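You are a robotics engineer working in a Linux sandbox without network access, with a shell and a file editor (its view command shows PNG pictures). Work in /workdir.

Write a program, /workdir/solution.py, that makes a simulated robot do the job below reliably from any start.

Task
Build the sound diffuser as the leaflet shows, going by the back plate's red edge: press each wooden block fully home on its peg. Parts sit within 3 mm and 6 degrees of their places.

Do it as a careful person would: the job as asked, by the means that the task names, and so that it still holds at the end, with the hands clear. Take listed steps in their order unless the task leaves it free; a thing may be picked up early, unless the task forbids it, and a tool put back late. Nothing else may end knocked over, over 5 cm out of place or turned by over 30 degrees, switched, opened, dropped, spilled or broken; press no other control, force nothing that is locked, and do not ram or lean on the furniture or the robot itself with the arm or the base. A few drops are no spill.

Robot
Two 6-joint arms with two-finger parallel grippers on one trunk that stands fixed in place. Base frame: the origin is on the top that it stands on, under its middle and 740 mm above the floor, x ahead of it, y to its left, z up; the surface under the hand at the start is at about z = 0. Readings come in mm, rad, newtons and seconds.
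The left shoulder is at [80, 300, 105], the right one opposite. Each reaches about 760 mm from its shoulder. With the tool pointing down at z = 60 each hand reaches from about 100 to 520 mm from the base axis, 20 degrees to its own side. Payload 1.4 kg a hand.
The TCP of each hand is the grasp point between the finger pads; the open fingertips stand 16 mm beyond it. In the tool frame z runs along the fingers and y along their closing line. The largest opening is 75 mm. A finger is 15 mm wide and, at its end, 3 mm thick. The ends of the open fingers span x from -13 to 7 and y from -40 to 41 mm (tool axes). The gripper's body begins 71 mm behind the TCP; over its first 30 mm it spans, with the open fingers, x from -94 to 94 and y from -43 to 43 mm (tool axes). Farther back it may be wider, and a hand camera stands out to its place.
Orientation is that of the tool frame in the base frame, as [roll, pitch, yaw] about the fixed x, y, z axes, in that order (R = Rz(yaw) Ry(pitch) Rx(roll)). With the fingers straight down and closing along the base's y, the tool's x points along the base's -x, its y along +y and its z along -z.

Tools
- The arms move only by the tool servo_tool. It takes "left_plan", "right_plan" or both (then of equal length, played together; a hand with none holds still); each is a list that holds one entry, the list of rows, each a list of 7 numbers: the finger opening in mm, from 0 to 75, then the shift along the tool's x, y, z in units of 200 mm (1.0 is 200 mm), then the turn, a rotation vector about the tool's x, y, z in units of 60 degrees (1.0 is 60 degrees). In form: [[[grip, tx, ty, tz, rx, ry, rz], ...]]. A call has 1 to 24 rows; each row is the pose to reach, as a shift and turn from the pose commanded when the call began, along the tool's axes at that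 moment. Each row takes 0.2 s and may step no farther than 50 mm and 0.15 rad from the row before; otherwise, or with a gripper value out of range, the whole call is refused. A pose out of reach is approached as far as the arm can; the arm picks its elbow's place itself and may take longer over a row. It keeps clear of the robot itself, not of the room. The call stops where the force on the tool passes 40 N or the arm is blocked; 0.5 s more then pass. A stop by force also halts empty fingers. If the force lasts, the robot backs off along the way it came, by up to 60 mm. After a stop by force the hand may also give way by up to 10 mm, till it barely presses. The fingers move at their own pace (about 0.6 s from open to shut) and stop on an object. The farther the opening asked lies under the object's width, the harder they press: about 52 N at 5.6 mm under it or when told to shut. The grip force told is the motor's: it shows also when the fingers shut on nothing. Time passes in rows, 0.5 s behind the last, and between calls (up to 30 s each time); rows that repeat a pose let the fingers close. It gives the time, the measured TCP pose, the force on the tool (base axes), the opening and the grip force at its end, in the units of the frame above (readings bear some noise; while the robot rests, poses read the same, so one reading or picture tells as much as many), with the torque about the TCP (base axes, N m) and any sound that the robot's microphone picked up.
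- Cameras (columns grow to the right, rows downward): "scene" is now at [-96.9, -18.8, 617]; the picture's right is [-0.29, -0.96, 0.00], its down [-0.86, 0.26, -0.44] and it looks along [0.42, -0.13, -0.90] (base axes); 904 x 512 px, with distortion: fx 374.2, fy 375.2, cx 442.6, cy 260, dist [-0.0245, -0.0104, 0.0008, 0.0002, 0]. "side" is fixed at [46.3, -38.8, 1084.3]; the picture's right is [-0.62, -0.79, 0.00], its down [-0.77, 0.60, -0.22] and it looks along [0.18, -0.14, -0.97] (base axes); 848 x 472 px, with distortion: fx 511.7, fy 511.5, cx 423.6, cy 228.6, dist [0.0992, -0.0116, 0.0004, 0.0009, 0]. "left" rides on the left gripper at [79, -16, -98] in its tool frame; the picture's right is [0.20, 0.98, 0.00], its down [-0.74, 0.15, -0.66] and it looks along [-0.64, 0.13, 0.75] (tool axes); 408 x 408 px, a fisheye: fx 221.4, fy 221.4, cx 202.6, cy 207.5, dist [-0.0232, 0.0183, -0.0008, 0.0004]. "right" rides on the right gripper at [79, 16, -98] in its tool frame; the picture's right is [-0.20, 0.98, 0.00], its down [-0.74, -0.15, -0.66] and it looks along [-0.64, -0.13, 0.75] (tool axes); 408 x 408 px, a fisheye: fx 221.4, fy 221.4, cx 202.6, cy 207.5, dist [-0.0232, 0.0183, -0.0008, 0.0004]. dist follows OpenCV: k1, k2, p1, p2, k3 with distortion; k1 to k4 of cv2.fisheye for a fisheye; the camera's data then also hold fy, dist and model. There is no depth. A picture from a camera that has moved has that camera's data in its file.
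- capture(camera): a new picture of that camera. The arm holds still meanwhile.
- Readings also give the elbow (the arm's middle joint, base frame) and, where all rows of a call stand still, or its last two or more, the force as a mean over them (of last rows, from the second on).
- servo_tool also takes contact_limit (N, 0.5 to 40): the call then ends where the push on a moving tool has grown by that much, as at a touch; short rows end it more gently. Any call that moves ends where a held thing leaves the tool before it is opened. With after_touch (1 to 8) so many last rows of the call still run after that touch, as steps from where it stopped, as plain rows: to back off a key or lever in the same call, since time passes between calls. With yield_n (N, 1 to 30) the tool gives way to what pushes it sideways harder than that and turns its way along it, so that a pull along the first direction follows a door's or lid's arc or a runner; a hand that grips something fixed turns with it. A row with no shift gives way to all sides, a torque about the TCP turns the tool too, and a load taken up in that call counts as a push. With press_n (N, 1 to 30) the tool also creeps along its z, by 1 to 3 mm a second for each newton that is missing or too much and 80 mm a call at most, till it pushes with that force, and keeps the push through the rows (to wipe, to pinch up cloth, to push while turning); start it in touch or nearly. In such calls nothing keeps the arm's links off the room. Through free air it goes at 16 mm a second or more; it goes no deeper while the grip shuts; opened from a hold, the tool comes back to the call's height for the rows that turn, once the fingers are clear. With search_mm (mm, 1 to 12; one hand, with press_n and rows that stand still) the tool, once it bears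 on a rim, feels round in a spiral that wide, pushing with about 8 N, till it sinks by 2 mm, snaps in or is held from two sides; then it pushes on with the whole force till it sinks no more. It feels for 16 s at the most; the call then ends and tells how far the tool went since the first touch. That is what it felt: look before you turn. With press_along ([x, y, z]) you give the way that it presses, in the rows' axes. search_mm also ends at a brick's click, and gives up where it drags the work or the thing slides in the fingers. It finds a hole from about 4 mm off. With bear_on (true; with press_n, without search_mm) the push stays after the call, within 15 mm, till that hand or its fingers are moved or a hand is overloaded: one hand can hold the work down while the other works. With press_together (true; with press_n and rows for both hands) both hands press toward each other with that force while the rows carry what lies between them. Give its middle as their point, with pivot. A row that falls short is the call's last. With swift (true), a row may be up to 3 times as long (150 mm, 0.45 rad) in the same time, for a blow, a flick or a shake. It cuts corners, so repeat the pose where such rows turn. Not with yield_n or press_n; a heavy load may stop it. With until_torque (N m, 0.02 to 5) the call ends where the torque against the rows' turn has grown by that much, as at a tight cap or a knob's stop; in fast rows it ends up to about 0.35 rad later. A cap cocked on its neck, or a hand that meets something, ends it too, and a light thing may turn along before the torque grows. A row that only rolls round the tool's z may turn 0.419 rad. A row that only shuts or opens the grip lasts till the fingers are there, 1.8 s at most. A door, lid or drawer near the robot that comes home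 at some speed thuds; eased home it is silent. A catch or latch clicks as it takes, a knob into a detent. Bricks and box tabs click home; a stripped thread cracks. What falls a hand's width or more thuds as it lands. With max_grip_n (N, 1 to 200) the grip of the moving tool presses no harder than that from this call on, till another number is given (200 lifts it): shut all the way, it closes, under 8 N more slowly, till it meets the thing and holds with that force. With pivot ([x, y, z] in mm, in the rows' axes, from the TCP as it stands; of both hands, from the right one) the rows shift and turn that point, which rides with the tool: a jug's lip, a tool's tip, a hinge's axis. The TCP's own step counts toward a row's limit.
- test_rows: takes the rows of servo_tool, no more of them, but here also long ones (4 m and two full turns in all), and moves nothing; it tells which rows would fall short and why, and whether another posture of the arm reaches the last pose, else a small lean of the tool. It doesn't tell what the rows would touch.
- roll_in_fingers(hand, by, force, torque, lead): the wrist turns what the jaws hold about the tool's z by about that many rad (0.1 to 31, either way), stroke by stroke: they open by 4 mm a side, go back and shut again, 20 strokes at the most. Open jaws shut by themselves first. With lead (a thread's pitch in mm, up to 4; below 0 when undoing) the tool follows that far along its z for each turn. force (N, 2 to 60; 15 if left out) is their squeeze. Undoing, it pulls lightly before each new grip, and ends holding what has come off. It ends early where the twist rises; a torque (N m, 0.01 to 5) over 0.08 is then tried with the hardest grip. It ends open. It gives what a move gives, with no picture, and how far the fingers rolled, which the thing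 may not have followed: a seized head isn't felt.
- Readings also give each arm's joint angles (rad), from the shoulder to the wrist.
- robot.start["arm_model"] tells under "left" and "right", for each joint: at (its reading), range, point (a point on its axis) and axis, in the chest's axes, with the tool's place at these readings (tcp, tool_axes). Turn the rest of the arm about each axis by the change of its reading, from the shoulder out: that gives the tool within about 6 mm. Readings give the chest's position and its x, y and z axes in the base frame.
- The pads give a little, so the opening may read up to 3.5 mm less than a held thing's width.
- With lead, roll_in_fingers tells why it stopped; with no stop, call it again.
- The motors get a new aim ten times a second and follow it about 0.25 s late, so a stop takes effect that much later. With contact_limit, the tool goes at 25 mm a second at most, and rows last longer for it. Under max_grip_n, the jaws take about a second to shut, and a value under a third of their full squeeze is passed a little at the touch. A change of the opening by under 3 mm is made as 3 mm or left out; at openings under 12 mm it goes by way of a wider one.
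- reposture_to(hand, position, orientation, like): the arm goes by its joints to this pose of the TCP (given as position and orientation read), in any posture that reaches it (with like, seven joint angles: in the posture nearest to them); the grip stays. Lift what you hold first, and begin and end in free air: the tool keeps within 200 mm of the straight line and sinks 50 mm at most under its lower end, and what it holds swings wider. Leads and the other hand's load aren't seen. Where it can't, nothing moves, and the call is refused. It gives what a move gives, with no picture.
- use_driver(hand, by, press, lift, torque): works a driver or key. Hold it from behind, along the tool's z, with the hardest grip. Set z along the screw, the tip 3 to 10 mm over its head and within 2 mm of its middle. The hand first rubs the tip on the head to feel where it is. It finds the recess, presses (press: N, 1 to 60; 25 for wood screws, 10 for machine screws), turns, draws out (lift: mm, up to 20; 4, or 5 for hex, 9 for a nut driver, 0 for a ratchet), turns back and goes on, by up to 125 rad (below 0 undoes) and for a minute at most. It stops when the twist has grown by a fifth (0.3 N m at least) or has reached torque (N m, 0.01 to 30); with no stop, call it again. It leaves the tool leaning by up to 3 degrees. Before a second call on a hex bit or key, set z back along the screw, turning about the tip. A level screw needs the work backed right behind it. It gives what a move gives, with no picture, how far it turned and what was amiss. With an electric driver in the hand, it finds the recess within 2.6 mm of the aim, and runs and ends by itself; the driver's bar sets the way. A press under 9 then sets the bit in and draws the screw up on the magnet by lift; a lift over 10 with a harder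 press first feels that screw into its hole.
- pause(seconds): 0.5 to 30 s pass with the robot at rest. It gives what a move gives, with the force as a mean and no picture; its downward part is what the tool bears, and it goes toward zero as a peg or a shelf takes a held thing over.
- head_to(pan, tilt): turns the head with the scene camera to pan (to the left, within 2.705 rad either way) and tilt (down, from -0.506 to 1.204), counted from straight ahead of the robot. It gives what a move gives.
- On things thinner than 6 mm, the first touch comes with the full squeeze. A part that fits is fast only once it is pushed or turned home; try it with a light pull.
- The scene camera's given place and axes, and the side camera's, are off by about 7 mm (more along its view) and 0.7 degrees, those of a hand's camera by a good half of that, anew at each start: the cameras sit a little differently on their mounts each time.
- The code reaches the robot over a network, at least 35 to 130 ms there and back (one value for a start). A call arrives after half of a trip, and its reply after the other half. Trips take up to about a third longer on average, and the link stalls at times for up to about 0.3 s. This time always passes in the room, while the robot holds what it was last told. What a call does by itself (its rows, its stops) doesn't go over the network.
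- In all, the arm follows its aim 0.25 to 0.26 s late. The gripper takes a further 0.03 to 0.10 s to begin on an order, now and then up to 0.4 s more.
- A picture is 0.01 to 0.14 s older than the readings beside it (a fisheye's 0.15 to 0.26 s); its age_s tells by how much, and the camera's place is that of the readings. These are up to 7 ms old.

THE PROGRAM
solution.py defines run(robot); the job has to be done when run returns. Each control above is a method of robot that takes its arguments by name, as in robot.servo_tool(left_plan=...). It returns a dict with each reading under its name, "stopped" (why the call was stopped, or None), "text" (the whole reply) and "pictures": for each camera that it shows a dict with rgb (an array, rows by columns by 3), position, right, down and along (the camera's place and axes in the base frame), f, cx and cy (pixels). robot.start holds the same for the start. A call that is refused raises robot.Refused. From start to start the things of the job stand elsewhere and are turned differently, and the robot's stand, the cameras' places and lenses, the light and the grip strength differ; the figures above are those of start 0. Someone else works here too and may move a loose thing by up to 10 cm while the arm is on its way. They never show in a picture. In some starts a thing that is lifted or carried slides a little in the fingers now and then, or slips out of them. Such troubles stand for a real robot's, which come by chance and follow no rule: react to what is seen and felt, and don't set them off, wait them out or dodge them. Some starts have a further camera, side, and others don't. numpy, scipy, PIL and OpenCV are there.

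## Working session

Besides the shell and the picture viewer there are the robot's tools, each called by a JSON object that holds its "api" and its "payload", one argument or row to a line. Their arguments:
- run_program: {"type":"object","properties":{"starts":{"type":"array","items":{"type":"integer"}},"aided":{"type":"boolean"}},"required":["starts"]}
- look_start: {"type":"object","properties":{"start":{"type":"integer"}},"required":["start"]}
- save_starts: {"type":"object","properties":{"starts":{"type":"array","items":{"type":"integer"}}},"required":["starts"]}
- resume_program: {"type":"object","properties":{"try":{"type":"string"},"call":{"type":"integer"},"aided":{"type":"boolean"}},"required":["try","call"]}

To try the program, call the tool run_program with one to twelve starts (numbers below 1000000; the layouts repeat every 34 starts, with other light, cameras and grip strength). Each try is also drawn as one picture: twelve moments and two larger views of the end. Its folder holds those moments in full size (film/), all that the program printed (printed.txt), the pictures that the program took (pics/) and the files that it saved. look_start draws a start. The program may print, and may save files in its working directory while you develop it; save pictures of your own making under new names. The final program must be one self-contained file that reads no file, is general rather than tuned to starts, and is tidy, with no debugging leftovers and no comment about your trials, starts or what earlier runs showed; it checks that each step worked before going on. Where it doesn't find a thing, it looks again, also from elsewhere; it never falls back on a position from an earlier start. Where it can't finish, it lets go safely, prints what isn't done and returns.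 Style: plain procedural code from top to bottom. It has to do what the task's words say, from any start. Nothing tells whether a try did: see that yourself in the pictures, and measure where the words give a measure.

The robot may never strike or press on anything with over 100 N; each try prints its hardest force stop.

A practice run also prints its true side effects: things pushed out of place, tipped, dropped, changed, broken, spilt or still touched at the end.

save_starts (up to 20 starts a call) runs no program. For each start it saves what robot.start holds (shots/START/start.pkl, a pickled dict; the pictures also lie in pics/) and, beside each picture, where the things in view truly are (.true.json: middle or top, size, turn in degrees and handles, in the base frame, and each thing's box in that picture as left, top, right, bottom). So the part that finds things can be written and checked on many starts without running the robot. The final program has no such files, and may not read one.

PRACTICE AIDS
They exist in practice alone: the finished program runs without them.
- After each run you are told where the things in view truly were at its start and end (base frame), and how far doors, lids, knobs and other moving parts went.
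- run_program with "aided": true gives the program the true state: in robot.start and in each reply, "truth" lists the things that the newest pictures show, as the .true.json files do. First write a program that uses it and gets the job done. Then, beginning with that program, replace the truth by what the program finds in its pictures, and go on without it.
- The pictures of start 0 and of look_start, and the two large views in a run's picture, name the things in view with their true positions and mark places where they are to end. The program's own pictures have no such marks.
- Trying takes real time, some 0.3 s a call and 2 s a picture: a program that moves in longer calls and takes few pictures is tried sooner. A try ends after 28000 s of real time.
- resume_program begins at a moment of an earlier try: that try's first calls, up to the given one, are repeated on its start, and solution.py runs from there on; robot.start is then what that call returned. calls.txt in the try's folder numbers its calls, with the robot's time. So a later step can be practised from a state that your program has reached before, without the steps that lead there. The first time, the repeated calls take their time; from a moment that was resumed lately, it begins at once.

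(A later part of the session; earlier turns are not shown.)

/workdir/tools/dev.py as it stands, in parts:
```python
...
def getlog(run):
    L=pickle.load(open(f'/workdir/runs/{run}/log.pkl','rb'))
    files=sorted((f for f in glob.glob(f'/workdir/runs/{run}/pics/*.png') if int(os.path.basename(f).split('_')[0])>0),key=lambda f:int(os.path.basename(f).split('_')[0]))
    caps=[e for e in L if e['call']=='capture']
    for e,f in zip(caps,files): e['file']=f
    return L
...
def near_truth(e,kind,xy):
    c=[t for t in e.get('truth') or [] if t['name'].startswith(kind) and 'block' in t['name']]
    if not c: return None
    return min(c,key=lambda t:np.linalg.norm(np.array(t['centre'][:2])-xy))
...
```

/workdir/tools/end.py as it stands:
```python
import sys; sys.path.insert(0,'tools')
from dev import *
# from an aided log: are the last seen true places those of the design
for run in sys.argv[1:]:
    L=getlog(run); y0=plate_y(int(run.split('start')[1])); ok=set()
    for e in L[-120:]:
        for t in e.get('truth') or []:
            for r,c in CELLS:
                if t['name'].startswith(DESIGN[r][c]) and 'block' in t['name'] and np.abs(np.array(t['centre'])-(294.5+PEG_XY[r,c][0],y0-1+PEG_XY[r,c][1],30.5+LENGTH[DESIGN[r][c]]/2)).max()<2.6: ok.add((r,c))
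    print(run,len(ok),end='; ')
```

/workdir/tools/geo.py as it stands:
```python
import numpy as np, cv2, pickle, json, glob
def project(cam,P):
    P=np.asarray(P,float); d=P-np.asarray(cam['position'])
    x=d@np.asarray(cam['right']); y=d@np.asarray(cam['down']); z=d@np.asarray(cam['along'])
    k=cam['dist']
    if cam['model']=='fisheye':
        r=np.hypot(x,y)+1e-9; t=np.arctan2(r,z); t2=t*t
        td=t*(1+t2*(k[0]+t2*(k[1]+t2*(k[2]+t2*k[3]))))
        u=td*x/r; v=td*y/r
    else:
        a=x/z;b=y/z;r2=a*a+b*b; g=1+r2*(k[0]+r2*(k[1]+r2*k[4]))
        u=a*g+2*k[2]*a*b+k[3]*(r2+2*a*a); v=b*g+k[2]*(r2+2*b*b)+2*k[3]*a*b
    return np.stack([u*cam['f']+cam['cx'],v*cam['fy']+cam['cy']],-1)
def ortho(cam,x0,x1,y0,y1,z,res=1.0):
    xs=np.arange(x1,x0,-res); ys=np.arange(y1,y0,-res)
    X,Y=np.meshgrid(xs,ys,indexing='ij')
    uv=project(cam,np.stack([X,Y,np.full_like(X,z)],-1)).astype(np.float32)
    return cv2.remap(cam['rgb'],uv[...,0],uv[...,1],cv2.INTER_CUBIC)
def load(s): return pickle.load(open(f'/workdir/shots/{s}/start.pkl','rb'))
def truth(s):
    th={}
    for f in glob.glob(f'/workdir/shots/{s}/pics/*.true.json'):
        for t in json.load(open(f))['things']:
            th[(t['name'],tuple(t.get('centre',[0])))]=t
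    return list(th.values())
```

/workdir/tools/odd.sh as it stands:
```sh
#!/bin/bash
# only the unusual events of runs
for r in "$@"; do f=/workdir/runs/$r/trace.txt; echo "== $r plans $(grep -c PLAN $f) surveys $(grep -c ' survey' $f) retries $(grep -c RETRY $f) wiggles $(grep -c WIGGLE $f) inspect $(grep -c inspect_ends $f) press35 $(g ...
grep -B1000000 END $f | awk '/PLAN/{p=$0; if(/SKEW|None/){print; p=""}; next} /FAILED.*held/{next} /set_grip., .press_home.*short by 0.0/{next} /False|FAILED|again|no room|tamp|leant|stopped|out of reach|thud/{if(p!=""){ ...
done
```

{"api": "run_program", "payload": {
  "starts": [61,62,64,65,66,67,68,69,70,71],
  "aided": true
}}

```text
start 61: the program ran to its end; ended at 1010 s after 746 calls; force stops 0; side effects: none; picture: runs/023_start61/film.png
truly, at the start (base frame, mm): orange diffuser block middle [368.0, -371.0, 37.0], turned 5.0 degrees; brown diffuser block middle [260.0, 78.0, 33.0], turned 94.0 degrees; beige diffuser block middle [279.0, -261.0, 25.0], turned -170.0 degrees; teal diffuser block middle [189.0, 38.0, 33.0], turned 1.0 degrees; teal diffuser block middle [266.0, 169.0, 33.0], turned -158.0 degrees; beige diffuser block middle [197.0, -277.0, 25.0], turned -92.0 degrees; brown diffuser block middle [278.0, -372.0, 33.0], turned 28.0 degrees; orange diffuser block middle [149.0, 154.0, 34.0], turned -64.0 degrees; brown diffuser block middle [271.0, -439.0, 62.0], turned -89.0 degrees; orange diffuser block middle [193.0, -437.0, 37.0], turned -89.0 degrees; beige diffuser block middle [422.0, 88.0, 25.0], turned -97.0 degrees; beige diffuser block middle [345.0, -279.0, 25.0], turned -91.0 degrees; teal diffuser block middle [348.0, 105.0, 33.0], turned 120.0 degrees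; brown diffuser block middle [195.0, 219.0, 62.0], turned -88.0 degrees; teal diffuser block middle [182.0, -365.0, 33.0], turned -164.0 degrees; diffuser back plate middle [306.0, -110.0, 27.0], turned -90.0 degrees
truly, at the end (base frame, mm): orange diffuser block middle [318.0, -133.0, 55.0], turned 90.0 degrees; brown diffuser block middle [273.0, -133.0, 80.0], turned -180.0 degrees; beige diffuser block middle [318.0, -178.0, 43.0], turned -89.0 degrees; teal diffuser block middle [272.0, -43.0, 68.0], turned 90.0 degrees; teal diffuser block middle [363.0, -178.0, 68.0], turned 90.0 degrees; beige diffuser block middle [228.0, -133.0, 43.0], turned -180.0 degrees; brown diffuser block middle [228.0, -88.0, 80.0], turned -90.0 degrees; orange diffuser block middle [227.0, -43.0, 55.0], turned -180.0 degrees; brown diffuser block middle [363.0, -133.0, 80.0], turned -90.0 degrees; orange diffuser block middle [273.0, -178.0, 55.0], turned -89.0 degrees; beige diffuser block middle [273.0, -88.0, 43.0], turned 0.0 degrees; beige diffuser block middle [362.0, -43.0, 43.0], turned -90.0 degrees; teal diffuser block middle [363.0, -88.0, 68.0], turned 0.0 degrees; brown diffuser block middle [317.0, -43.0, 80.0], turned 180.0 degrees; teal diffuser block middle [228.0, -178.0, 68.0], turned 91.0 degrees; orange t-shirt middle [306.0, -635.0, 36.0], its own corners (two of the hem, then the upper outer ends) [[310.0, -714.0, 5.0], [302.0, -642.0, 5.0], [404.0, -586.0, 5.0], [229.0, -690.0, 5.0]], the middle of its top edge [329.0, -551.0, 9.0], 20% lying open

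start 62: the program ran to its end; ended at 952 s after 730 calls; force stops 0; side effects: none; picture: runs/023_start62/film.png
truly, at the start (base frame, mm): orange diffuser block middle [345.0, -410.0, 37.0], turned -93.0 degrees; brown diffuser block middle [278.0, 27.0, 33.0], turned 61.0 degrees; beige diffuser block middle [285.0, -347.0, 25.0], turned 15.0 degrees; teal diffuser block middle [191.0, 16.0, 33.0], turned 140.0 degrees; teal diffuser block middle [272.0, 122.0, 33.0], turned 169.0 degrees; beige diffuser block middle [207.0, -301.0, 25.0], turned 68.0 degrees; brown diffuser block middle [270.0, -407.0, 62.0], turned -94.0 degrees; orange diffuser block middle [195.0, 89.0, 37.0], turned -89.0 degrees; brown diffuser block middle [257.0, -484.0, 33.0], turned 72.0 degrees; orange diffuser block middle [193.0, -487.0, 37.0], turned -89.0 degrees; beige diffuser block middle [345.0, 9.0, 25.0], turned -91.0 degrees; beige diffuser block middle [437.0, -351.0, 23.0], turned 68.0 degrees; teal diffuser block middle [451.0, 101.0, 29.0], turned 0.0 degrees; brown diffuser block middle [195.0, 169.0, 62.0], turned -88.0 degrees; teal diffuser block middle [193.0, -409.0, 50.0], turned -91.0 degrees; diffuser back plate middle [306.0, -160.0, 27.0], turned -90.0 degrees
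truly, at the end (base frame, mm): orange diffuser block middle [317.0, -184.0, 55.0], turned 0.0 degrees; brown diffuser block middle [272.0, -184.0, 80.0], turned 0.0 degrees; beige diffuser block middle [317.0, -229.0, 43.0], turned 91.0 degrees; teal diffuser block middle [362.0, -229.0, 68.0], turned 0.0 degrees; teal diffuser block middle [272.0, -94.0, 68.0], turned 90.0 degrees; beige diffuser block middle [227.0, -184.0, 43.0], turned 0.0 degrees; brown diffuser block middle [362.0, -184.0, 80.0], turned -90.0 degrees; orange diffuser block middle [272.0, -229.0, 55.0], turned 180.0 degrees; brown diffuser block middle [227.0, -139.0, 80.0], turned -180.0 degrees; orange diffuser block middle [227.0, -94.0, 55.0], turned 0.0 degrees; beige diffuser block middle [362.0, -94.0, 43.0], turned -89.0 degrees; beige diffuser block middle [272.0, -139.0, 43.0], turned -180.0 degrees; teal diffuser block middle [227.0, -229.0, 68.0], turned 90.0 degrees; brown diffuser block middle [317.0, -94.0, 80.0], turned 180.0 degrees; teal diffuser block middle [362.0, -139.0, 68.0], turned -90.0 degrees; orange t-shirt middle [306.0, -685.0, 36.0], its own corners (two of the hem, then the upper outer ends) [[310.0, -764.0, 5.0], [302.0, -692.0, 5.0], [404.0, -636.0, 5.0], [229.0, -740.0, 5.0]], the middle of its top edge [329.0, -601.0, 9.0], 20% lying open

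start 64: the program ran to its end; ended at 898 s after 676 calls; force stops 0; side effects: none; picture: runs/023_start64/film.png
truly, at the start (base frame, mm): orange diffuser block middle [384.0, -451.0, 37.0], turned 177.0 degrees; brown diffuser block middle [269.0, 8.0, 62.0], turned -87.0 degrees; beige diffuser block middle [264.0, -306.0, 25.0], turned -29.0 degrees; teal diffuser block middle [168.0, 24.0, 33.0], turned 171.0 degrees; teal diffuser block middle [281.0, 124.0, 33.0], turned -4.0 degrees; beige diffuser block middle [191.0, -299.0, 25.0], turned 164.0 degrees; brown diffuser block middle [307.0, -426.0, 33.0], turned 102.0 degrees; orange diffuser block middle [195.0, 89.0, 37.0], turned -89.0 degrees; brown diffuser block middle [270.0, -489.0, 62.0], turned -89.0 degrees; orange diffuser block middle [121.0, -495.0, 21.0], turned 22.0 degrees; beige diffuser block middle [353.0, 42.0, 25.0], turned 101.0 degrees; beige diffuser block middle [360.0, -355.0, 25.0], turned 134.0 degrees; teal diffuser block middle [448.0, 68.0, 29.0], turned 0.0 degrees; brown diffuser block middle [185.0, 161.0, 33.0], turned 178.0 degrees; teal diffuser block middle [193.0, -409.0, 50.0], turned -91.0 degrees; orange t-shirt middle [306.0, -685.0, 36.0], its own corners (two of the hem, then the upper outer ends) [[310.0, -764.0, 5.0], [302.0, -692.0, 5.0], [404.0, -636.0, 5.0], [229.0, -740.0, 5.0]], the middle of its top edge [329.0, -601.0, 9.0], 20% lying open
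truly, at the end (base frame, mm): orange diffuser block middle [318.0, -182.0, 55.0], turned -90.0 degrees; brown diffuser block middle [363.0, -182.0, 80.0], turned -179.0 degrees; beige diffuser block middle [318.0, -227.0, 43.0], turned -90.0 degrees; teal diffuser block middle [228.0, -228.0, 68.0], turned 1.0 degrees; teal diffuser block middle [273.0, -92.0, 68.0], turned -180.0 degrees; beige diffuser block middle [228.0, -183.0, 43.0], turned 0.0 degrees; brown diffuser block middle [273.0, -182.0, 80.0], turned 90.0 degrees; orange diffuser block middle [273.0, -227.0, 55.0], turned 180.0 degrees; brown diffuser block middle [318.0, -92.0, 80.0], turned 0.0 degrees; orange diffuser block middle [228.0, -93.0, 55.0], turned 90.0 degrees; beige diffuser block middle [273.0, -137.0, 43.0], turned 1.0 degrees; beige diffuser block middle [363.0, -92.0, 43.0], turned 90.0 degrees; teal diffuser block middle [363.0, -227.0, 68.0], turned 0.0 degrees; brown diffuser block middle [228.0, -138.0, 80.0], turned 91.0 degrees; teal diffuser block middle [363.0, -137.0, 68.0], turned -1.0 degrees; orange t-shirt middle [306.0, -685.0, 36.0], its own corners (two of the hem, then the upper outer ends) [[310.0, -764.0, 5.0], [302.0, -692.0, 5.0], [404.0, -636.0, 5.0], [229.0, -740.0, 5.0]], the middle of its top edge [329.0, -601.0, 9.0], 20% lying open

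start 65: the program ran to its end; ended at 783 s after 599 calls; force stops 0; side effects: none; picture: runs/023_start65/film.png
truly, at the start (base frame, mm): orange diffuser block middle [406.0, -449.0, 37.0], turned -70.0 degrees; brown diffuser block middle [269.0, 8.0, 62.0], turned -87.0 degrees; beige diffuser block middle [269.0, -329.0, 25.0], turned -88.0 degrees; teal diffuser block middle [199.0, -20.0, 33.0], turned -180.0 degrees; teal diffuser block middle [271.0, 88.0, 50.0], turned -92.0 degrees; beige diffuser block middle [197.0, -327.0, 25.0], turned -92.0 degrees; brown diffuser block middle [300.0, -398.0, 33.0], turned -34.0 degrees; orange diffuser block middle [192.0, 109.0, 37.0], turned 81.0 degrees; brown diffuser block middle [324.0, -484.0, 33.0], turned -176.0 degrees; orange diffuser block middle [193.0, -487.0, 37.0], turned -89.0 degrees; beige diffuser block middle [405.0, 33.0, 25.0], turned 172.0 degrees; beige diffuser block middle [399.0, -317.0, 25.0], turned -103.0 degrees; teal diffuser block middle [418.0, 123.0, 33.0], turned -52.0 degrees; brown diffuser block middle [195.0, 169.0, 62.0], turned -88.0 degrees; teal diffuser block middle [193.0, -409.0, 50.0], turned -91.0 degrees; diffuser back plate middle [306.0, -160.0, 27.0], turned -90.0 degrees
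truly, at the end (base frame, mm): orange diffuser block middle [317.0, -183.0, 55.0], turned 0.0 degrees; brown diffuser block middle [362.0, -183.0, 80.0], turned 180.0 degrees; beige diffuser block middle [317.0, -228.0, 43.0], turned 1.0 degrees; teal diffuser block middle [227.0, -228.0, 68.0], turned 91.0 degrees; teal diffuser block middle [362.0, -138.0, 68.0], turned -180.0 degrees; beige diffuser block middle [227.0, -183.0, 43.0], turned 0.0 degrees; brown diffuser block middle [227.0, -138.0, 80.0], turned 91.0 degrees; orange diffuser block middle [272.0, -228.0, 55.0], turned 0.0 degrees; brown diffuser block middle [272.0, -183.0, 80.0], turned 90.0 degrees; orange diffuser block middle [227.0, -93.0, 55.0], turned 90.0 degrees; beige diffuser block middle [272.0, -138.0, 43.0], turned 91.0 degrees; beige diffuser block middle [362.0, -93.0, 43.0], turned -90.0 degrees; teal diffuser block middle [272.0, -93.0, 68.0], turned 0.0 degrees; brown diffuser block middle [317.0, -93.0, 80.0], turned 180.0 degrees; teal diffuser block middle [362.0, -228.0, 68.0], turned 0.0 degrees; orange t-shirt middle [306.0, -685.0, 36.0], its own corners (two of the hem, then the upper outer ends) [[310.0, -764.0, 5.0], [302.0, -692.0, 5.0], [404.0, -636.0, 5.0], [229.0, -740.0, 5.0]], the middle of its top edge [329.0, -601.0, 9.0], 20% lying open

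start 66: the program ran to its end; ended at 827 s after 615 calls; force stops 0; side effects: none; picture: runs/023_start66/film.png
truly, at the start (base frame, mm): orange diffuser block middle [347.0, -396.0, 37.0], turned 124.0 degrees; brown diffuser block middle [269.0, 8.0, 62.0], turned -87.0 degrees; beige diffuser block middle [293.0, -301.0, 25.0], turned -76.0 degrees; teal diffuser block middle [175.0, 21.0, 33.0], turned 128.0 degrees; teal diffuser block middle [271.0, 88.0, 50.0], turned -92.0 degrees; beige diffuser block middle [197.0, -327.0, 25.0], turned -92.0 degrees; brown diffuser block middle [259.0, -380.0, 33.0], turned 51.0 degrees; orange diffuser block middle [195.0, 89.0, 37.0], turned -89.0 degrees; brown diffuser block middle [271.0, -489.0, 62.0], turned -89.0 degrees; orange diffuser block middle [193.0, -487.0, 37.0], turned -89.0 degrees; beige diffuser block middle [418.0, 30.0, 25.0], turned -122.0 degrees; beige diffuser block middle [442.0, -347.0, 21.0], turned 5.0 degrees; teal diffuser block middle [410.0, 136.0, 33.0], turned -88.0 degrees; brown diffuser block middle [164.0, 156.0, 33.0], turned -164.0 degrees; teal diffuser block middle [185.0, -399.0, 33.0], turned -106.0 degrees; diffuser back plate middle [306.0, -160.0, 27.0], turned -90.0 degrees
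truly, at the end (base frame, mm): orange diffuser block middle [318.0, -183.0, 55.0], turned -90.0 degrees; brown diffuser block middle [363.0, -183.0, 80.0], turned -180.0 degrees; beige diffuser block middle [363.0, -93.0, 43.0], turned 0.0 degrees; teal diffuser block middle [273.0, -93.0, 68.0], turned 1.0 degrees; teal diffuser block middle [363.0, -138.0, 68.0], turned -179.0 degrees; beige diffuser block middle [228.0, -183.0, 43.0], turned -90.0 degrees; brown diffuser block middle [228.0, -138.0, 80.0], turned -179.0 degrees; orange diffuser block middle [228.0, -93.0, 55.0], turned -90.0 degrees; brown diffuser block middle [318.0, -93.0, 80.0], turned -90.0 degrees; orange diffuser block middle [273.0, -228.0, 55.0], turned -90.0 degrees; beige diffuser block middle [318.0, -228.0, 43.0], turned -179.0 degrees; beige diffuser block middle [273.0, -138.0, 43.0], turned 90.0 degrees; teal diffuser block middle [363.0, -228.0, 68.0], turned -180.0 degrees; brown diffuser block middle [273.0, -183.0, 80.0], turned 90.0 degrees; teal diffuser block middle [228.0, -228.0, 68.0], turned 91.0 degrees; orange t-shirt middle [306.0, -685.0, 36.0], its own corners (two of the hem, then the upper outer ends) [[310.0, -764.0, 5.0], [302.0, -692.0, 5.0], [404.0, -636.0, 5.0], [229.0, -740.0, 5.0]], the middle of its top edge [329.0, -601.0, 9.0], 20% lying open

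start 67: the program ran to its end; ended at 1045 s after 774 calls; force stops 0; side effects: none; picture: runs/023_start67/film.png
truly, at the start (base frame, mm): orange diffuser block middle [375.0, -384.0, 37.0], turned 12.0 degrees; brown diffuser block middle [242.0, 15.0, 33.0], turned -107.0 degrees; beige diffuser block middle [289.0, -320.0, 25.0], turned 109.0 degrees; teal diffuser block middle [152.0, 20.0, 31.0], turned -180.0 degrees; teal diffuser block middle [275.0, 121.0, 33.0], turned -30.0 degrees; beige diffuser block middle [200.0, -296.0, 25.0], turned 94.0 degrees; brown diffuser block middle [270.0, -407.0, 62.0], turned -94.0 degrees; orange diffuser block middle [195.0, 89.0, 37.0], turned -89.0 degrees; brown diffuser block middle [323.0, -471.0, 33.0], turned 17.0 degrees; orange diffuser block middle [193.0, -487.0, 37.0], turned -89.0 degrees; beige diffuser block middle [345.0, 9.0, 25.0], turned -91.0 degrees; beige diffuser block middle [360.0, -299.0, 25.0], turned 94.0 degrees; teal diffuser block middle [418.0, 67.0, 33.0], turned -54.0 degrees; brown diffuser block middle [167.0, 149.0, 33.0], turned 176.0 degrees; teal diffuser block middle [174.0, -398.0, 33.0], turned -167.0 degrees; diffuser back plate middle [306.0, -160.0, 27.0], turned -90.0 degrees
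truly, at the end (base frame, mm): orange diffuser block middle [317.0, -183.0, 55.0], turned -180.0 degrees; brown diffuser block middle [272.0, -183.0, 80.0], turned -90.0 degrees; beige diffuser block middle [362.0, -93.0, 43.0], turned 91.0 degrees; teal diffuser block middle [362.0, -138.0, 68.0], turned 90.0 degrees; teal diffuser block middle [362.0, -228.0, 68.0], turned 90.0 degrees; beige diffuser block middle [227.0, -183.0, 43.0], turned -90.0 degrees; brown diffuser block middle [362.0, -183.0, 80.0], turned -90.0 degrees; orange diffuser block middle [272.0, -228.0, 55.0], turned -179.0 degrees; brown diffuser block middle [227.0, -138.0, 80.0], turned 91.0 degrees; orange diffuser block middle [227.0, -93.0, 55.0], turned 90.0 degrees; beige diffuser block middle [272.0, -138.0, 43.0], turned -180.0 degrees; beige diffuser block middle [317.0, -228.0, 43.0], turned -180.0 degrees; teal diffuser block middle [272.0, -93.0, 68.0], turned -90.0 degrees; brown diffuser block middle [317.0, -93.0, 80.0], turned 0.0 degrees; teal diffuser block middle [227.0, -228.0, 68.0], turned -90.0 degrees; orange t-shirt middle [306.0, -685.0, 36.0], its own corners (two of the hem, then the upper outer ends) [[310.0, -764.0, 5.0], [302.0, -692.0, 5.0], [404.0, -636.0, 5.0], [229.0, -740.0, 5.0]], the middle of its top edge [329.0, -601.0, 9.0], 20% lying open

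start 68: the program ran to its end; ended at 862 s after 643 calls; force stops 0; side effects: none; picture: runs/023_start68/film.png
truly, at the start (base frame, mm): orange diffuser block middle [363.0, -438.0, 37.0], turned -61.0 degrees; brown diffuser block middle [269.0, 8.0, 62.0], turned -87.0 degrees; beige diffuser block middle [269.0, -329.0, 25.0], turned -88.0 degrees; teal diffuser block middle [192.0, -1.0, 33.0], turned -88.0 degrees; teal diffuser block middle [258.0, 75.0, 33.0], turned -94.0 degrees; beige diffuser block middle [171.0, -331.0, 25.0], turned -20.0 degrees; brown diffuser block middle [270.0, -407.0, 62.0], turned -94.0 degrees; orange diffuser block middle [175.0, 73.0, 37.0], turned -107.0 degrees; brown diffuser block middle [290.0, -474.0, 33.0], turned 62.0 degrees; orange diffuser block middle [193.0, -487.0, 37.0], turned -89.0 degrees; beige diffuser block middle [428.0, 27.0, 25.0], turned 36.0 degrees; beige diffuser block middle [398.0, -329.0, 25.0], turned 166.0 degrees; teal diffuser block middle [385.0, 120.0, 33.0], turned -123.0 degrees; brown diffuser block middle [195.0, 169.0, 62.0], turned -88.0 degrees; teal diffuser block middle [193.0, -409.0, 50.0], turned -91.0 degrees; orange t-shirt middle [306.0, -685.0, 36.0], its own corners (two of the hem, then the upper outer ends) [[310.0, -764.0, 5.0], [302.0, -692.0, 5.0], [404.0, -636.0, 5.0], [229.0, -740.0, 5.0]], the middle of its top edge [329.0, -601.0, 9.0], 20% lying open
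truly, at the end (base frame, mm): orange diffuser block middle [318.0, -183.0, 55.0], turned 0.0 degrees; brown diffuser block middle [363.0, -182.0, 80.0], turned -180.0 degrees; beige diffuser block middle [273.0, -138.0, 43.0], turned 0.0 degrees; teal diffuser block middle [272.0, -93.0, 68.0], turned 91.0 degrees; teal diffuser block middle [228.0, -228.0, 68.0], turned 90.0 degrees; beige diffuser block middle [228.0, -183.0, 43.0], turned -179.0 degrees; brown diffuser block middle [273.0, -183.0, 80.0], turned -90.0 degrees; orange diffuser block middle [273.0, -228.0, 55.0], turned -179.0 degrees; brown diffuser block middle [228.0, -138.0, 80.0], turned 90.0 degrees; orange diffuser block middle [227.0, -93.0, 55.0], turned 90.0 degrees; beige diffuser block middle [318.0, -228.0, 43.0], turned 1.0 degrees; beige diffuser block middle [362.0, -92.0, 43.0], turned -179.0 degrees; teal diffuser block middle [363.0, -227.0, 68.0], turned 0.0 degrees; brown diffuser block middle [317.0, -93.0, 80.0], turned 180.0 degrees; teal diffuser block middle [363.0, -137.0, 68.0], turned -91.0 degrees; orange t-shirt middle [306.0, -685.0, 36.0], its own corners (two of the hem, then the upper outer ends) [[310.0, -764.0, 5.0], [302.0, -692.0, 5.0], [404.0, -636.0, 5.0], [229.0, -740.0, 5.0]], the middle of its top edge [329.0, -601.0, 9.0], 20% lying open

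start 69: the program ran to its end; ended at 1082 s after 817 calls; force stops 0; side effects: none; picture: runs/023_start69/film.png
truly, at the start (base frame, mm): orange diffuser block middle [369.0, -395.0, 37.0], turned -99.0 degrees; brown diffuser block middle [282.0, 48.0, 33.0], turned 177.0 degrees; beige diffuser block middle [269.0, -329.0, 25.0], turned -88.0 degrees; teal diffuser block middle [180.0, 10.0, 33.0], turned 113.0 degrees; teal diffuser block middle [258.0, 131.0, 33.0], turned -27.0 degrees; beige diffuser block middle [197.0, -327.0, 25.0], turned -92.0 degrees; brown diffuser block middle [232.0, -423.0, 33.0], turned 147.0 degrees; orange diffuser block middle [179.0, 76.0, 37.0], turned 150.0 degrees; brown diffuser block middle [330.0, -486.0, 33.0], turned 2.0 degrees; orange diffuser block middle [193.0, -487.0, 37.0], turned -89.0 degrees; beige diffuser block middle [372.0, 19.0, 25.0], turned 62.0 degrees; beige diffuser block middle [425.0, -325.0, 25.0], turned 93.0 degrees; teal diffuser block middle [417.0, 142.0, 33.0], turned 58.0 degrees; brown diffuser block middle [195.0, 169.0, 62.0], turned -88.0 degrees; teal diffuser block middle [146.0, -407.0, 29.0], turned 180.0 degrees; diffuser leaflet middle [577.0, -228.0, 133.0], turned -91.0 degrees
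truly, at the end (base frame, mm): orange diffuser block middle [317.0, -183.0, 55.0], turned 1.0 degrees; brown diffuser block middle [317.0, -93.0, 80.0], turned -90.0 degrees; beige diffuser block middle [317.0, -228.0, 43.0], turned 1.0 degrees; teal diffuser block middle [362.0, -228.0, 68.0], turned -180.0 degrees; teal diffuser block middle [272.0, -93.0, 68.0], turned -90.0 degrees; beige diffuser block middle [227.0, -183.0, 43.0], turned -90.0 degrees; brown diffuser block middle [272.0, -183.0, 80.0], turned -90.0 degrees; orange diffuser block middle [227.0, -93.0, 55.0], turned -179.0 degrees; brown diffuser block middle [227.0, -138.0, 80.0], turned 1.0 degrees; orange diffuser block middle [272.0, -228.0, 55.0], turned 0.0 degrees; beige diffuser block middle [272.0, -138.0, 43.0], turned 90.0 degrees; beige diffuser block middle [362.0, -93.0, 43.0], turned 90.0 degrees; teal diffuser block middle [362.0, -138.0, 68.0], turned -180.0 degrees; brown diffuser block middle [362.0, -183.0, 80.0], turned -179.0 degrees; teal diffuser block middle [227.0, -228.0, 68.0], turned -90.0 degrees; orange t-shirt middle [306.0, -685.0, 36.0], its own corners (two of the hem, then the upper outer ends) [[310.0, -764.0, 5.0], [302.0, -692.0, 5.0], [404.0, -636.0, 5.0], [229.0, -740.0, 5.0]], the middle of its top edge [329.0, -601.0, 9.0], 20% lying open

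start 70: the program ran to its end; ended at 876 s after 651 calls; force stops 0; side effects: none; picture: runs/023_start70/film.png
truly, at the start (base frame, mm): orange diffuser block middle [403.0, -447.0, 37.0], turned 132.0 degrees; brown diffuser block middle [292.0, 18.0, 33.0], turned -159.0 degrees; beige diffuser block middle [269.0, -329.0, 25.0], turned -88.0 degrees; teal diffuser block middle [197.0, 7.0, 50.0], turned -86.0 degrees; teal diffuser block middle [239.0, 95.0, 33.0], turned 161.0 degrees; beige diffuser block middle [197.0, -327.0, 25.0], turned -92.0 degrees; brown diffuser block middle [270.0, -425.0, 33.0], turned -17.0 degrees; orange diffuser block middle [105.0, 97.0, 21.0], turned -87.0 degrees; brown diffuser block middle [271.0, -489.0, 62.0], turned -89.0 degrees; orange diffuser block middle [177.0, -475.0, 37.0], turned 64.0 degrees; beige diffuser block middle [407.0, 20.0, 25.0], turned -14.0 degrees; beige diffuser block middle [350.0, -317.0, 25.0], turned -161.0 degrees; teal diffuser block middle [328.0, 148.0, 33.0], turned 107.0 degrees; brown diffuser block middle [195.0, 169.0, 62.0], turned -88.0 degrees; teal diffuser block middle [193.0, -409.0, 50.0], turned -91.0 degrees; orange t-shirt middle [306.0, -685.0, 36.0], its own corners (two of the hem, then the upper outer ends) [[310.0, -764.0, 5.0], [302.0, -692.0, 5.0], [404.0, -636.0, 5.0], [229.0, -740.0, 5.0]], the middle of its top edge [329.0, -601.0, 9.0], 20% lying open
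truly, at the end (base frame, mm): orange diffuser block middle [317.0, -183.0, 55.0], turned -89.0 degrees; brown diffuser block middle [272.0, -183.0, 80.0], turned 91.0 degrees; beige diffuser block middle [317.0, -228.0, 43.0], turned 1.0 degrees; teal diffuser block middle [362.0, -138.0, 68.0], turned -179.0 degrees; teal diffuser block middle [227.0, -228.0, 68.0], turned 91.0 degrees; beige diffuser block middle [227.0, -183.0, 43.0], turned 1.0 degrees; brown diffuser block middle [227.0, -138.0, 80.0], turned 90.0 degrees; orange diffuser block middle [227.0, -93.0, 55.0], turned -180.0 degrees; brown diffuser block middle [317.0, -93.0, 80.0], turned -90.0 degrees; orange diffuser block middle [272.0, -228.0, 55.0], turned -179.0 degrees; beige diffuser block middle [272.0, -138.0, 43.0], turned -89.0 degrees; beige diffuser block middle [362.0, -93.0, 43.0], turned -179.0 degrees; teal diffuser block middle [272.0, -93.0, 68.0], turned 0.0 degrees; brown diffuser block middle [362.0, -183.0, 80.0], turned -180.0 degrees; teal diffuser block middle [362.0, -228.0, 68.0], turned 1.0 degrees; orange t-shirt middle [306.0, -685.0, 36.0], its own corners (two of the hem, then the upper outer ends) [[310.0, -764.0, 5.0], [302.0, -692.0, 5.0], [404.0, -636.0, 5.0], [229.0, -740.0, 5.0]], the middle of its top edge [329.0, -601.0, 9.0], 20% lying open

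start 71: the program ran to its end; ended at 1298 s after 897 calls; force stops 0; side effects: none; picture: runs/023_start71/film.png
truly, at the start (base frame, mm): orange diffuser block middle [374.0, -426.0, 37.0], turned 28.0 degrees; brown diffuser block middle [265.0, -8.0, 33.0], turned 94.0 degrees; beige diffuser block middle [269.0, -329.0, 25.0], turned -88.0 degrees; teal diffuser block middle [197.0, 7.0, 50.0], turned -86.0 degrees; teal diffuser block middle [271.0, 88.0, 50.0], turned -92.0 degrees; beige diffuser block middle [150.0, -272.0, 21.0], turned 101.0 degrees; brown diffuser block middle [259.0, -404.0, 33.0], turned -104.0 degrees; orange diffuser block middle [195.0, 89.0, 37.0], turned -89.0 degrees; brown diffuser block middle [287.0, -482.0, 33.0], turned -4.0 degrees; orange diffuser block middle [193.0, -487.0, 37.0], turned -89.0 degrees; beige diffuser block middle [404.0, -9.0, 25.0], turned -2.0 degrees; beige diffuser block middle [390.0, -314.0, 25.0], turned -8.0 degrees; teal diffuser block middle [404.0, 56.0, 33.0], turned -106.0 degrees; brown diffuser block middle [188.0, 150.0, 33.0], turned -175.0 degrees; teal diffuser block middle [193.0, -409.0, 50.0], turned -91.0 degrees; diffuser leaflet middle [553.0, -226.0, 133.0], turned -88.0 degrees
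truly, at the end (base frame, mm): orange diffuser block middle [318.0, -183.0, 55.0], turned 90.0 degrees; brown diffuser block middle [363.0, -183.0, 80.0], turned 0.0 degrees; beige diffuser block middle [318.0, -228.0, 43.0], turned -90.0 degrees; teal diffuser block middle [363.0, -138.0, 68.0], turned 180.0 degrees; teal diffuser block middle [363.0, -228.0, 68.0], turned -180.0 degrees; beige diffuser block middle [228.0, -183.0, 43.0], turned 0.0 degrees; brown diffuser block middle [228.0, -138.0, 80.0], turned -90.0 degrees; orange diffuser block middle [227.0, -93.0, 55.0], turned -90.0 degrees; brown diffuser block middle [273.0, -183.0, 80.0], turned 90.0 degrees; orange diffuser block middle [273.0, -228.0, 55.0], turned -89.0 degrees; beige diffuser block middle [273.0, -138.0, 43.0], turned -89.0 degrees; beige diffuser block middle [362.0, -93.0, 43.0], turned -89.0 degrees; teal diffuser block middle [228.0, -228.0, 68.0], turned 0.0 degrees; brown diffuser block middle [317.0, -93.0, 80.0], turned 0.0 degrees; teal diffuser block middle [272.0, -93.0, 68.0], turned 1.0 degrees; orange t-shirt middle [306.0, -685.0, 36.0], its own corners (two of the hem, then the upper outer ends) [[310.0, -764.0, 5.0], [302.0, -692.0, 5.0], [404.0, -636.0, 5.0], [229.0, -740.0, 5.0]], the middle of its top edge [329.0, -601.0, 9.0], 20% lying open
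```

```bash
cd /workdir; R=$(ls runs | grep '^023_'); OMP_NUM_THREADS=1 python3 tools/end.py $R; tools/odd.sh $R 2>&1 | cut -c1-170; cat runs/023_*/printed.txt | head
```

```text
023_start61 15; 023_start62 15; 023_start64 15; 023_start65 15; 023_start66 15; 023_start67 15; 023_start68 15; 023_start69 15; 023_start70 15; 023_start71 15; == 023_start61 plans 30 surveys 2 retries 0 wiggles 3 inspect 3 press35 0 [746 t1010 r1495
[40] PLAN (1, 3) beige [ 276 -256 25] z [-0 -0 1] sock 5.5 right cost 0.4 lean 10 -> (1, 3) lean 10
[45] again beige True [ 276 -256 25] [-0 -0 1] -> [ 254 -303 24] [ 0 -0 1] rating 0.71 sup 0.91
[180] PLAN (3, 0) orange [147 166 30] z [ 0.4 -0.9 0.1] sock 1.1 right cost 2.7 lean 32 -> (([ 387., -416., 33]), ([-0.5, 0.9, 0 ])) lean 30
[185] again orange True [147 164 30] [ 0.4 -0.9 0.1] -> [146 160 35] [ 0.4 -0.9 0.1] rating 0.71 sup 0.70
[187] again orange False [146 160 35] [ 0.4 -0.9 0.1] -> [146 160 35] [ 0.4 -0.9 0.1] rating 0.71 sup 0.10
[187] pick_up False
== 023_start62 plans 25 surveys 2 retries 2 wiggles 2 inspect 2 press35 0 [730 t952 r1409
[46] PLAN (1, 3) beige [ 282 -355 25] z [-0 0 1] sock 3.3 right cost 0.5 lean 10 -> (1, 3) lean 10
[53] again beige False [ 282 -355 25] [-0 0 1] -> [ 282 -355 25] [-0 0 1] rating 2.21 sup 0.00
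[53] pick_up False
== 023_start64 plans 25 surveys 1 retries 1 wiggles 0 inspect 2 press35 0 [676 t898 r1291
== 023_start65 plans 21 surveys 1 retries 0 wiggles 2 inspect 1 press35 0 [599 t783 r1191
== 023_start66 plans 23 surveys 1 retries 0 wiggles 2 inspect 1 press35 0 [615 t827 r1212
[258] PLAN (0, 3) teal [ 397 -442 50] z [0 0 1] sock 14.7 right cost 0.3 lean 20 -> (0, 3) lean 20
[264] again teal True [ 397 -442 50] [0 0 1] -> [ 348 -493 49] [-0 -0 1] rating 1.01 sup 0.96
== 023_start67 plans 30 surveys 1 retries 3 wiggles 6 inspect 3 press35 0 [774 t1045 r1558
[186] PLAN (3, 0) orange [ 193 -494 33] z [1 0.2 0 ] sock 0.0 right cost 4.7 SKEW [ 0 0 -10 0] lean 30 -> (([ 199., -470., 37]), ([0., 0., 1])) lean 60
[189] PLAN (3, 0) orange [ 193 -494 33] z [1 0.2 0 ] sock 0.0 right cost 4.6 SKEW [ 0 0 -10 0] lean 30 -> (([ 199., -470., 37]), ([0., 0., 1])) lean 60
[191] PLAN (3, 0) orange [ 193 -494 33] z [1 0.2 0 ] sock 0.0 right cost 4.6 SKEW [ 0 0 -10 0] lean 30 -> (([ 199., -470., 37]), ([0., 0., 1])) lean 60
[196] again orange True [ 193 -494 33] [1 0.2 0 ] -> [ 192 -477 37] [ 0 -0 1] rating 0.63 sup 0.95
== 023_start68 plans 22 surveys 2 retries 3 wiggles 2 inspect 1 press35 0 [643 t862 r1296
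[88] PLAN (3, 2) beige [ 168 -328 25] z [-0 -0 1] sock 5.7 right cost 3.3 SKEW [ 0 0 0 -24] lean 10 -> (3, 2) lean 10
[98] pick_up False
[113] PLAN (3, 2) beige [ 168 -327 26] z [0 0 1] sock 3.8 right cost 3.6 SKEW [ 0 0 0 -24] lean 10 -> (3, 2) lean 10
== 023_start69 plans 32 surveys 2 retries 2 wiggles 3 inspect 2 press35 0 [817 t1082 r1590
[579] PLAN (1, 0) brown [ 390 -313 62] z [0 0 1] sock 13.9 right cost 0.5 lean 30 -> (1, 0) lean 30
[585] again brown True [ 390 -313 62] [0 0 1] -> [ 392 -309 61] [-0 0 1] rating 0.76 sup 0.92
[620] PLAN (2, 2) brown [ 233 -417 33] z [-0.8 0.6 0 ] sock 3.2 right cost 2.2 lean 50 -> (([ 339., -314., 62]), ([0., 0., 1])) lean 40
[624] PLAN (2, 2) brown [ 233 -417 33] z [-0.8 0.6 0 ] sock 3.2 right cost 2.4 lean 0 -> (([ 369., -364., 33]), ([-0.9, -0.5, 0 ])) lean 0
[633] ! servo_tool ['follow', 'glide', 'rise', 'go_up'] stopped in row 4 (right hand): the held thing left the tool; the commanded pose is now the measured one None
[634] glide False off [-2.6 3 1.7 0.3 0 -0.3] push [0 0 0 0 0 0] F [-0 0 -2]
[634] pick_up False
[743] PLAN (3, 1) brown [348 16 33] z [-0.9 0.5 0 ] sock 12.7 left cost 1.8 lean 40 -> (([229., 16., 62]), ([0., 0., 1])) lean 50
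[750] again brown True [348 16 33] [-0.9 0.5 0 ] -> [273 79 33] [-0.9 0.5 -0 ] rating 0.82 sup 0.99
== 023_start70 plans 24 surveys 1 retries 0 wiggles 2 inspect 1 press35 0 [651 t876 r1262
== 023_start71 plans 41 surveys 9 retries 0 wiggles 3 inspect 5 press35 0 [897 t1298 r1802
[20] PLAN (0, 0) beige [ 284 -330 25] z [-0 -0 1] sock 2.9 right cost 0.7 lean 10 -> (0, 0) lean 10
[28] again beige False [ 165 -271 27] [ 1 0 -0.3] -> [ 167 -272 26] [ 1 0.2 -0.2] rating 0.19 sup 0.46
[28] pick_up False
[117] PLAN (3, 2) beige [ 165 -271 22] z [-0.4 0 0.9] sock 4.1 right cost 5.5 SKEW [ 0 0 10 -24] lean 15 -> (3, 2) lean 10
[124] again beige True [ 166 -272 22] [-0.4 -0 0.9] -> [ 166 -272 21] [-0.4 -0 0.9] rating 0.66 sup 0.92
[520] PLAN (2, 2) brown [ 405 -320 62] z [0 0 1] sock 15.9 right cost 0.3 lean 30 -> (2, 2) lean 30
[526] again brown True [ 405 -320 62] [0 0 1] -> [ 443 -311 32] [0.3 1 0 ] rating 1.18 sup 0.95
[570] PLAN (2, 2) brown [ 406 -318 62] z [0 0 1] sock 12.3 right cost 0.3 lean 30 -> (2, 2) lean 30
[576] again brown False [ 406 -318 62] [0 0 1] -> [ 406 -318 62] [0 0 1] rating 1.18 sup 0.08
[576] pick_up False
[591] PLAN (2, 2) brown [ 302 -482 33] z [ 1 -0.1 -0 ] sock 2.2 right cost 2.5 lean 1 -> (([ 345., -360., 33]), ([-0.5, -0.9, 0 ])) lean 0
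[607] again brown False [ 462 -316 28] [ 0.3 1 -0.1] -> [ 462 -316 28] [ 0.3 1 -0.1] rating 0.84 sup 0.28
[609] again brown False [ 462 -316 28] [ 0.3 1 -0.1] -> [ 462 -316 28] [ 0.3 1 -0.1] rating 0.84 sup 0.04
[612] PLAN (2, 2) brown [ 345 -358 33] z [-0.5 -0.9 0 ] sock 9.4 right cost 1.5 lean 40 -> (([ 335., -450., 62]), ([0., 0., 1])) lean 50
[618] again brown False [ 462 -316 28] [ 0.3 1 -0.1] -> [ 462 -316 28] [ 0.3 1 -0.1] rating 0.84 sup 0.34
[618] pick_up False
[694] PLAN (3, 1) brown [ 446 -307 38] z [-0.3 -1 -0.1] sock 3.3 right cost 3.7 SKEW [ 0 0 10 0] lean 52 -> (([ 385., -480., 62]), ([0., 0., 1])) lean 50
[702] again brown False [ 446 -307 38] [-0.3 -1 -0.1] -> [ 446 -307 38] [-0.3 -1 -0.1] rating 1.27 sup 0.40
[702] pick_up False
[717] PLAN (3, 1) brown [ 455 -307 35] z [-0.4 -0.9 -0 ] sock 1.2 right cost 1.9 lean 40 -> (([ 335., -450., 62]), ([0., 0., 1])) lean 50
[723] again brown False [ 455 -307 35] [-0.4 -0.9 -0 ] -> [ 455 -307 35] [-0.4 -0.9 -0 ] rating 0.63 sup 0.14
[723] pick_up False
[738] PLAN (3, 1) brown [ 450 -311 37] z [ 0.4 0.9 -0.2] sock 2.2 right cost 3.0 lean 30 -> (([405., 150., 33]), ([0., 1., 0])) lean 40
[743] again brown False [ 450 -311 37] [ 0.4 0.9 -0.2] -> [ 450 -311 37] [ 0.4 0.9 -0.2] rating 0.66 sup 0.22
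[743] pick_up False
[763] PLAN (3, 1) brown [ 443 -307 40] z [-0.4 -0.9 0.1] sock 0.8 right cost 0.8 lean 42 -> (3, 1) lean 40
[769] again brown False [ 443 -307 40] [-0.4 -0.9 0.1] -> [ 443 -307 40] [-0.4 -0.9 0.1] rating 0.56 sup 0.29
[769] pick_up False
[785] PLAN (3, 1) brown [ 445 -301 40] z [ 0.5 0.9 -0.1] sock 0.7 right cost 2.8 lean 12 -> (([245., 110., 33]), ([0., 1., 0])) lean 20
[790] again brown False [ 443 -301 42] [-0.4 -0.9 0.2] -> [ 443 -301 42] [-0.4 -0.9 0.2] rating 0.83 sup 0.43
[790] pick_up False
[803] PLAN (3, 1) brown [ 444 -306 42] z [ 0.3 1 -0 ] sock 2.1 right cost 2.8 lean 22 -> (([ 305., -400., 33]), ([-0.9, -0.5, 0 ])) lean 0
[808] no room
[809] PLAN (3, 1) brown [ 444 -306 41] z [0.3 0.9 0 ] sock 2.3 right cost 4.5 SKEW [ 0 0 10 0] lean 28 -> (([ 305., -400., 33]), ([-0.9, -0.5, 0 ])) lean 0
```

```bash
cd /workdir && cat > /tmp/a.py <<'E'
exec(open('/workdir/tools/dev.py').read())
L=getlog('023_start71')
def dd(a,b):
  for i in range(a,b):
    e=L[i]; t=near_truth(e,'brown',np.array((400,-310)))
    print(i,e['call'][:5],e['stack'][1:4],np.round(e.get('right_position',[0]),0),np.round(e.get('right_contact_force',[0]),0),e.get('right_width'),e.get('heard') or '',t and (t['centre'],t['yaw'],t['tilt']))
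dd(510,528); print(); dd(560,578)
E
OMP_NUM_THREADS=1 python3 /tmp/a.py; awk -F'[[ ]' '$2>=498 && $2<=577' runs/023_start71/trace.txt | cut -c1-190 | grep -E "PLAN|put_down|travel|again|held" 
```

```text
510 servo ['follow', 'glide', 'rise'] [ 322. -388.   74.] [ 0. -1. -2.] 41.3  ([359.0, -370.0, 74.0], 87.0, 90)
511 captu ['pick_up', 'carry_out', 'fill_cell'] [0] [0] None  ([358.0, -369.0, 73.0], 32.0, 90)
512 servo ['follow', 'follow', 'travel'] [ 338. -334.  117.] [-3.  3. -3.] 41.3  ([373.0, -343.0, 97.0], -83.0, 61)
513 servo ['follow', 'follow', 'travel'] [ 391. -318.  150.] [-4.  4. -2.] 41.3  ([392.0, -321.0, 112.0], -120.0, 1)
514 test_ ['come_over', 'put_down', 'carry_out'] [0] [0] None  ([392.0, -321.0, 112.0], -120.0, 1)
515 captu ['look', 'put_down', 'carry_out'] [0] [0] None  ([392.0, -321.0, 112.0], -120.0, 1)
516 servo ['follow', 'glide', 'put_down'] [ 390. -317.  108.] [-0. -1.  2.] 41.3  ([390.0, -319.0, 71.0], -120.0, 0)
517 captu ['look', 'put_down', 'carry_out'] [0] [0] None  ([390.0, -319.0, 71.0], -120.0, 0)
518 servo ['follow', 'glide', 'put_down'] [ 388. -320.  103.] [-2.  0. -4.] 41.3  ([380.0, -336.0, 66.0], -120.0, 24)
519 servo ['set_grip', 'put_down', 'carry_out'] [ 388. -321.  104.] [ 0. -0. -3.] 60.3  ([427.0, -310.0, 33.0], -16.0, 90)
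520 servo ['follow', 'glide', 'rise'] [ 388. -320.  166.] [-1. -1. -2.] 60.3  ([427.0, -310.0, 33.0], -16.0, 90)
521 test_ ['within_reach', 'pick_up', 'carry_out'] [0] [0] None  ([427.0, -310.0, 33.0], -16.0, 90)
522 test_ ['within_reach', 'pick_up', 'carry_out'] [0] [0] None  ([427.0, -310.0, 33.0], -16.0, 90)
523 servo ['follow', 'follow', 'travel'] [ 400. -290.  281.] [-0. -1. -3.] 60.3  ([427.0, -310.0, 33.0], -16.0, 90)
524 servo ['follow', 'follow', 'travel'] [ 388. -318.  158.] [0. 1. 3.] 60.3  ([427.0, -310.0, 33.0], -16.0, 90)
525 test_ ['come_over', 'pick_up', 'carry_out'] [0] [0] None  ([427.0, -310.0, 33.0], -16.0, 90)
526 captu ['look', 'pick_up', 'carry_out'] [0] [0] None  ([427.0, -310.0, 33.0], -16.0, 90)
527 servo ['follow', 'glide', 'rise'] [ 389. -318.  200.] [-4. -1. -2.] 60.3  ([427.0, -310.0, 33.0], -16.0, 90)

560 servo ['follow', 'glide', 'rise'] [ 323. -388.   73.] [-1. -0. -3.] 41.3  ([361.0, -370.0, 73.0], 120.0, 90)
561 captu ['pick_up', 'carry_out', 'fill_cell'] [0] [0] None  ([360.0, -369.0, 73.0], 120.0, 90)
562 servo ['follow', 'follow', 'travel'] [ 322. -333.  107.] [-3.  2. -3.] 41.3  ([357.0, -345.0, 87.0], 43.0, 60)
563 servo ['follow', 'follow', 'travel'] [ 390. -319.  148.] [-3.  4. -2.] 41.3  ([390.0, -320.0, 110.0], -30.0, 1)
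564 test_ ['come_over', 'put_down', 'carry_out'] [0] [0] None  ([390.0, -320.0, 110.0], -30.0, 1)
565 captu ['look', 'put_down', 'carry_out'] [0] [0] None  ([390.0, -320.0, 110.0], -30.0, 1)
566 servo ['follow', 'glide', 'put_down'] [ 389. -320.  106.] [1. 0. 1.] 41.3  ([389.0, -320.0, 68.0], -30.0, 1)
567 captu ['look', 'put_down', 'carry_out'] [0] [0] None  ([389.0, -320.0, 67.0], -30.0, 1)
568 servo ['follow', 'glide', 'put_down'] [ 389. -319.  104.] [-0. -0. -3.] 41.3  ([382.0, -335.0, 66.0], -29.0, 23)
569 servo ['set_grip', 'put_down', 'carry_out'] [ 389. -320.  105.] [-2.  1. -2.] 60.3  ([430.0, -305.0, 41.0], -21.0, 90)
570 servo ['follow', 'glide', 'rise'] [ 388. -320.  155.] [-1. -0. -2.] 60.3  ([430.0, -305.0, 40.0], -21.0, 90)
571 test_ ['within_reach', 'pick_up', 'carry_out'] [0] [0] None  ([430.0, -305.0, 40.0], -21.0, 90)
572 test_ ['within_reach', 'pick_up', 'carry_out'] [0] [0] None  ([430.0, -305.0, 40.0], -21.0, 90)
573 servo ['follow', 'follow', 'travel'] [ 380. -302.  256.] [3. 1. 4.] 60.3  ([430.0, -305.0, 40.0], -21.0, 90)
574 servo ['follow', 'follow', 'travel'] [ 388. -317.  155.] [-0. -1.  2.] 60.3  ([430.0, -305.0, 40.0], -21.0, 90)
575 test_ ['come_over', 'pick_up', 'carry_out'] [0] [0] None  ([430.0, -305.0, 40.0], -21.0, 90)
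576 captu ['look', 'pick_up', 'carry_out'] [0] [0] None  ([430.0, -305.0, 40.0], -21.0, 90)
577 servo ['set_grip', 'let_go', 'carry_out'] [ 388. -317.  155.] [-1.  0.  2.] 60.3  ([430.0, -305.0, 40.0], -21.0, 90)
[500 t693 r1047]  put_down True
[500 t693 r1048] PLAN (2, 2) brown [ 375. -370.   33.] z [-0.9 -0.5  0. ] sock 9.9 right cost 1.5  lean 40 -> (array([ 405., -320.,   62.]), array([0., 0., 1.])) lean 50
[503 t696 r1050]  travel r True [ 336. -393.  109.] off [-1.8 -1.4  1.7 -0.8 -0.  -0. ]
[513 t712 r1074]  travel r True [ 402. -325.  157.] off [ 1.  -1.3 -1.7 -0.5  0.3 -0.1]
[515 t712 r1075]  look r miss [-1.3 -1.3  1.5  0.1 -0.7 -0.1] sd [0.3 0.2 0.3 0.1 0.1 0. ] sup 0.78/1 held [-31.1  -0.3  32.6] 0.63
[517 t714 r1079]  look r miss [ 0.1  0.4 -0.6  0.1  0.2 -0. ] sd [0.2 0.2 0.2 0.  0.  0. ] sup 0.76/1 held [-17.3   0.1  46.8] 0.78
[520 t719 r1086]  put_down True
[520 t719 r1086] PLAN (2, 2) brown [ 405. -320.   62.] z [0. 0. 1.] sock 15.9 right cost 0.3  lean 30 -> (2, 2) lean 30
[524 t726 r1091]  travel r True [ 401. -318.  159.] off [-0.7 -0.1 -0.3  0.   0.1  0.2]
[526 t726 r1092]  again brown True [ 405. -320.   62.] [0. 0. 1.] -> [ 443. -311.   32.] [0.3 1.  0. ] rating 1.18 sup 0.95
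[527 t727 r1095] PLAN (2, 2) brown [ 443. -311.   32.] z [0.3 1.  0. ] sock 0.0 right cost 2.4  lean 0 -> (array([ 375., -370.,   33.]), array([-0.9, -0.5,  0. ])) lean 0
[528 t733 r1099]  travel r True [ 349. -320.  114.] off [-0.  -2.1  3.3 -0.6 -0.3 -0.4]
[529 t733 r1101] PLAN (2, 2) brown [ 443. -310.   33.] z [ 0.3  1.  -0. ] sock 2.2 right cost 2.4  lean 1 -> (array([ 375., -370.,   33.]), array([-0.9, -0.5,  0. ])) lean 0
[533 t743 r1109]  travel r True [ 443. -310.  101.] off [-0.7 -0.2  0.6 -0.2  0.2 -0. ]
[543 t757 r1132]  travel r True [ 375. -370.   80.] off [ 1.3  1.8 -1.5  0.3 -0.2  0.2]
[545 t757 r1133]  look r miss [ 0.3  0.5 -0.2  0.1  0.3 -0.1] sd [0.6 0.3 0.3 0.1 0.1 0.1] sup 0.76/1 held [-0.2 -0.2  6.8] 0.83
[547 t759 r1136]  look r miss [ 0.3 -0.5 -0.2  0.1  0.2  0.2] sd [0.5 0.3 0.4 0.1 0.1 0.1] sup 0.74/1 held [-0.2 -0.2  6.8] 0.81
[550 t763 r1140]  put_down True
[550 t763 r1141] PLAN (2, 2) brown [ 375. -370.   33.] z [-0.9 -0.5  0. ] sock 6.3 right cost 1.5  lean 40 -> (array([ 405., -320.,   62.]), array([0., 0., 1.])) lean 50
[553 t766 r1143]  travel r True [ 336. -393.  109.] off [-1.5 -0.5 -0.5 -0.5  0.2 -0.1]
[563 t782 r1167]  travel r True [ 403. -324.  157.] off [-0.4 -1.  -2.3 -0.4  0.5 -0.2]
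[565 t782 r1168]  look r miss [-1.4 -0.2  1.1 -0.1 -0.6  0.1] sd [0.3 0.2 0.3 0.1 0.1 0. ] sup 0.79/1 held [-31.3  -0.2  32.3] 0.68
[567 t784 r1171]  look r miss [ 0.5  1.  -0.6  0.   0.3  0. ] sd [0.2 0.2 0.2 0.  0.  0. ] sup 0.76/1 held [-17.5   0.1  46. ] 0.77
[570 t788 r1178]  put_down True
[570 t788 r1178] PLAN (2, 2) brown [ 406. -318.   62.] z [0. 0. 1.] sock 12.3 right cost 0.3  lean 30 -> (2, 2) lean 30
[574 t795 r1183]  travel r True [ 403. -316.  159.] off [-1.9  0.1 -2.3 -0.2  0.7  0.1]
[576 t795 r1184]  again brown False [ 406. -318.   62.] [0. 0. 1.] -> [ 406. -318.   62.] [0. 0. 1.] rating 1.18 sup 0.08
```

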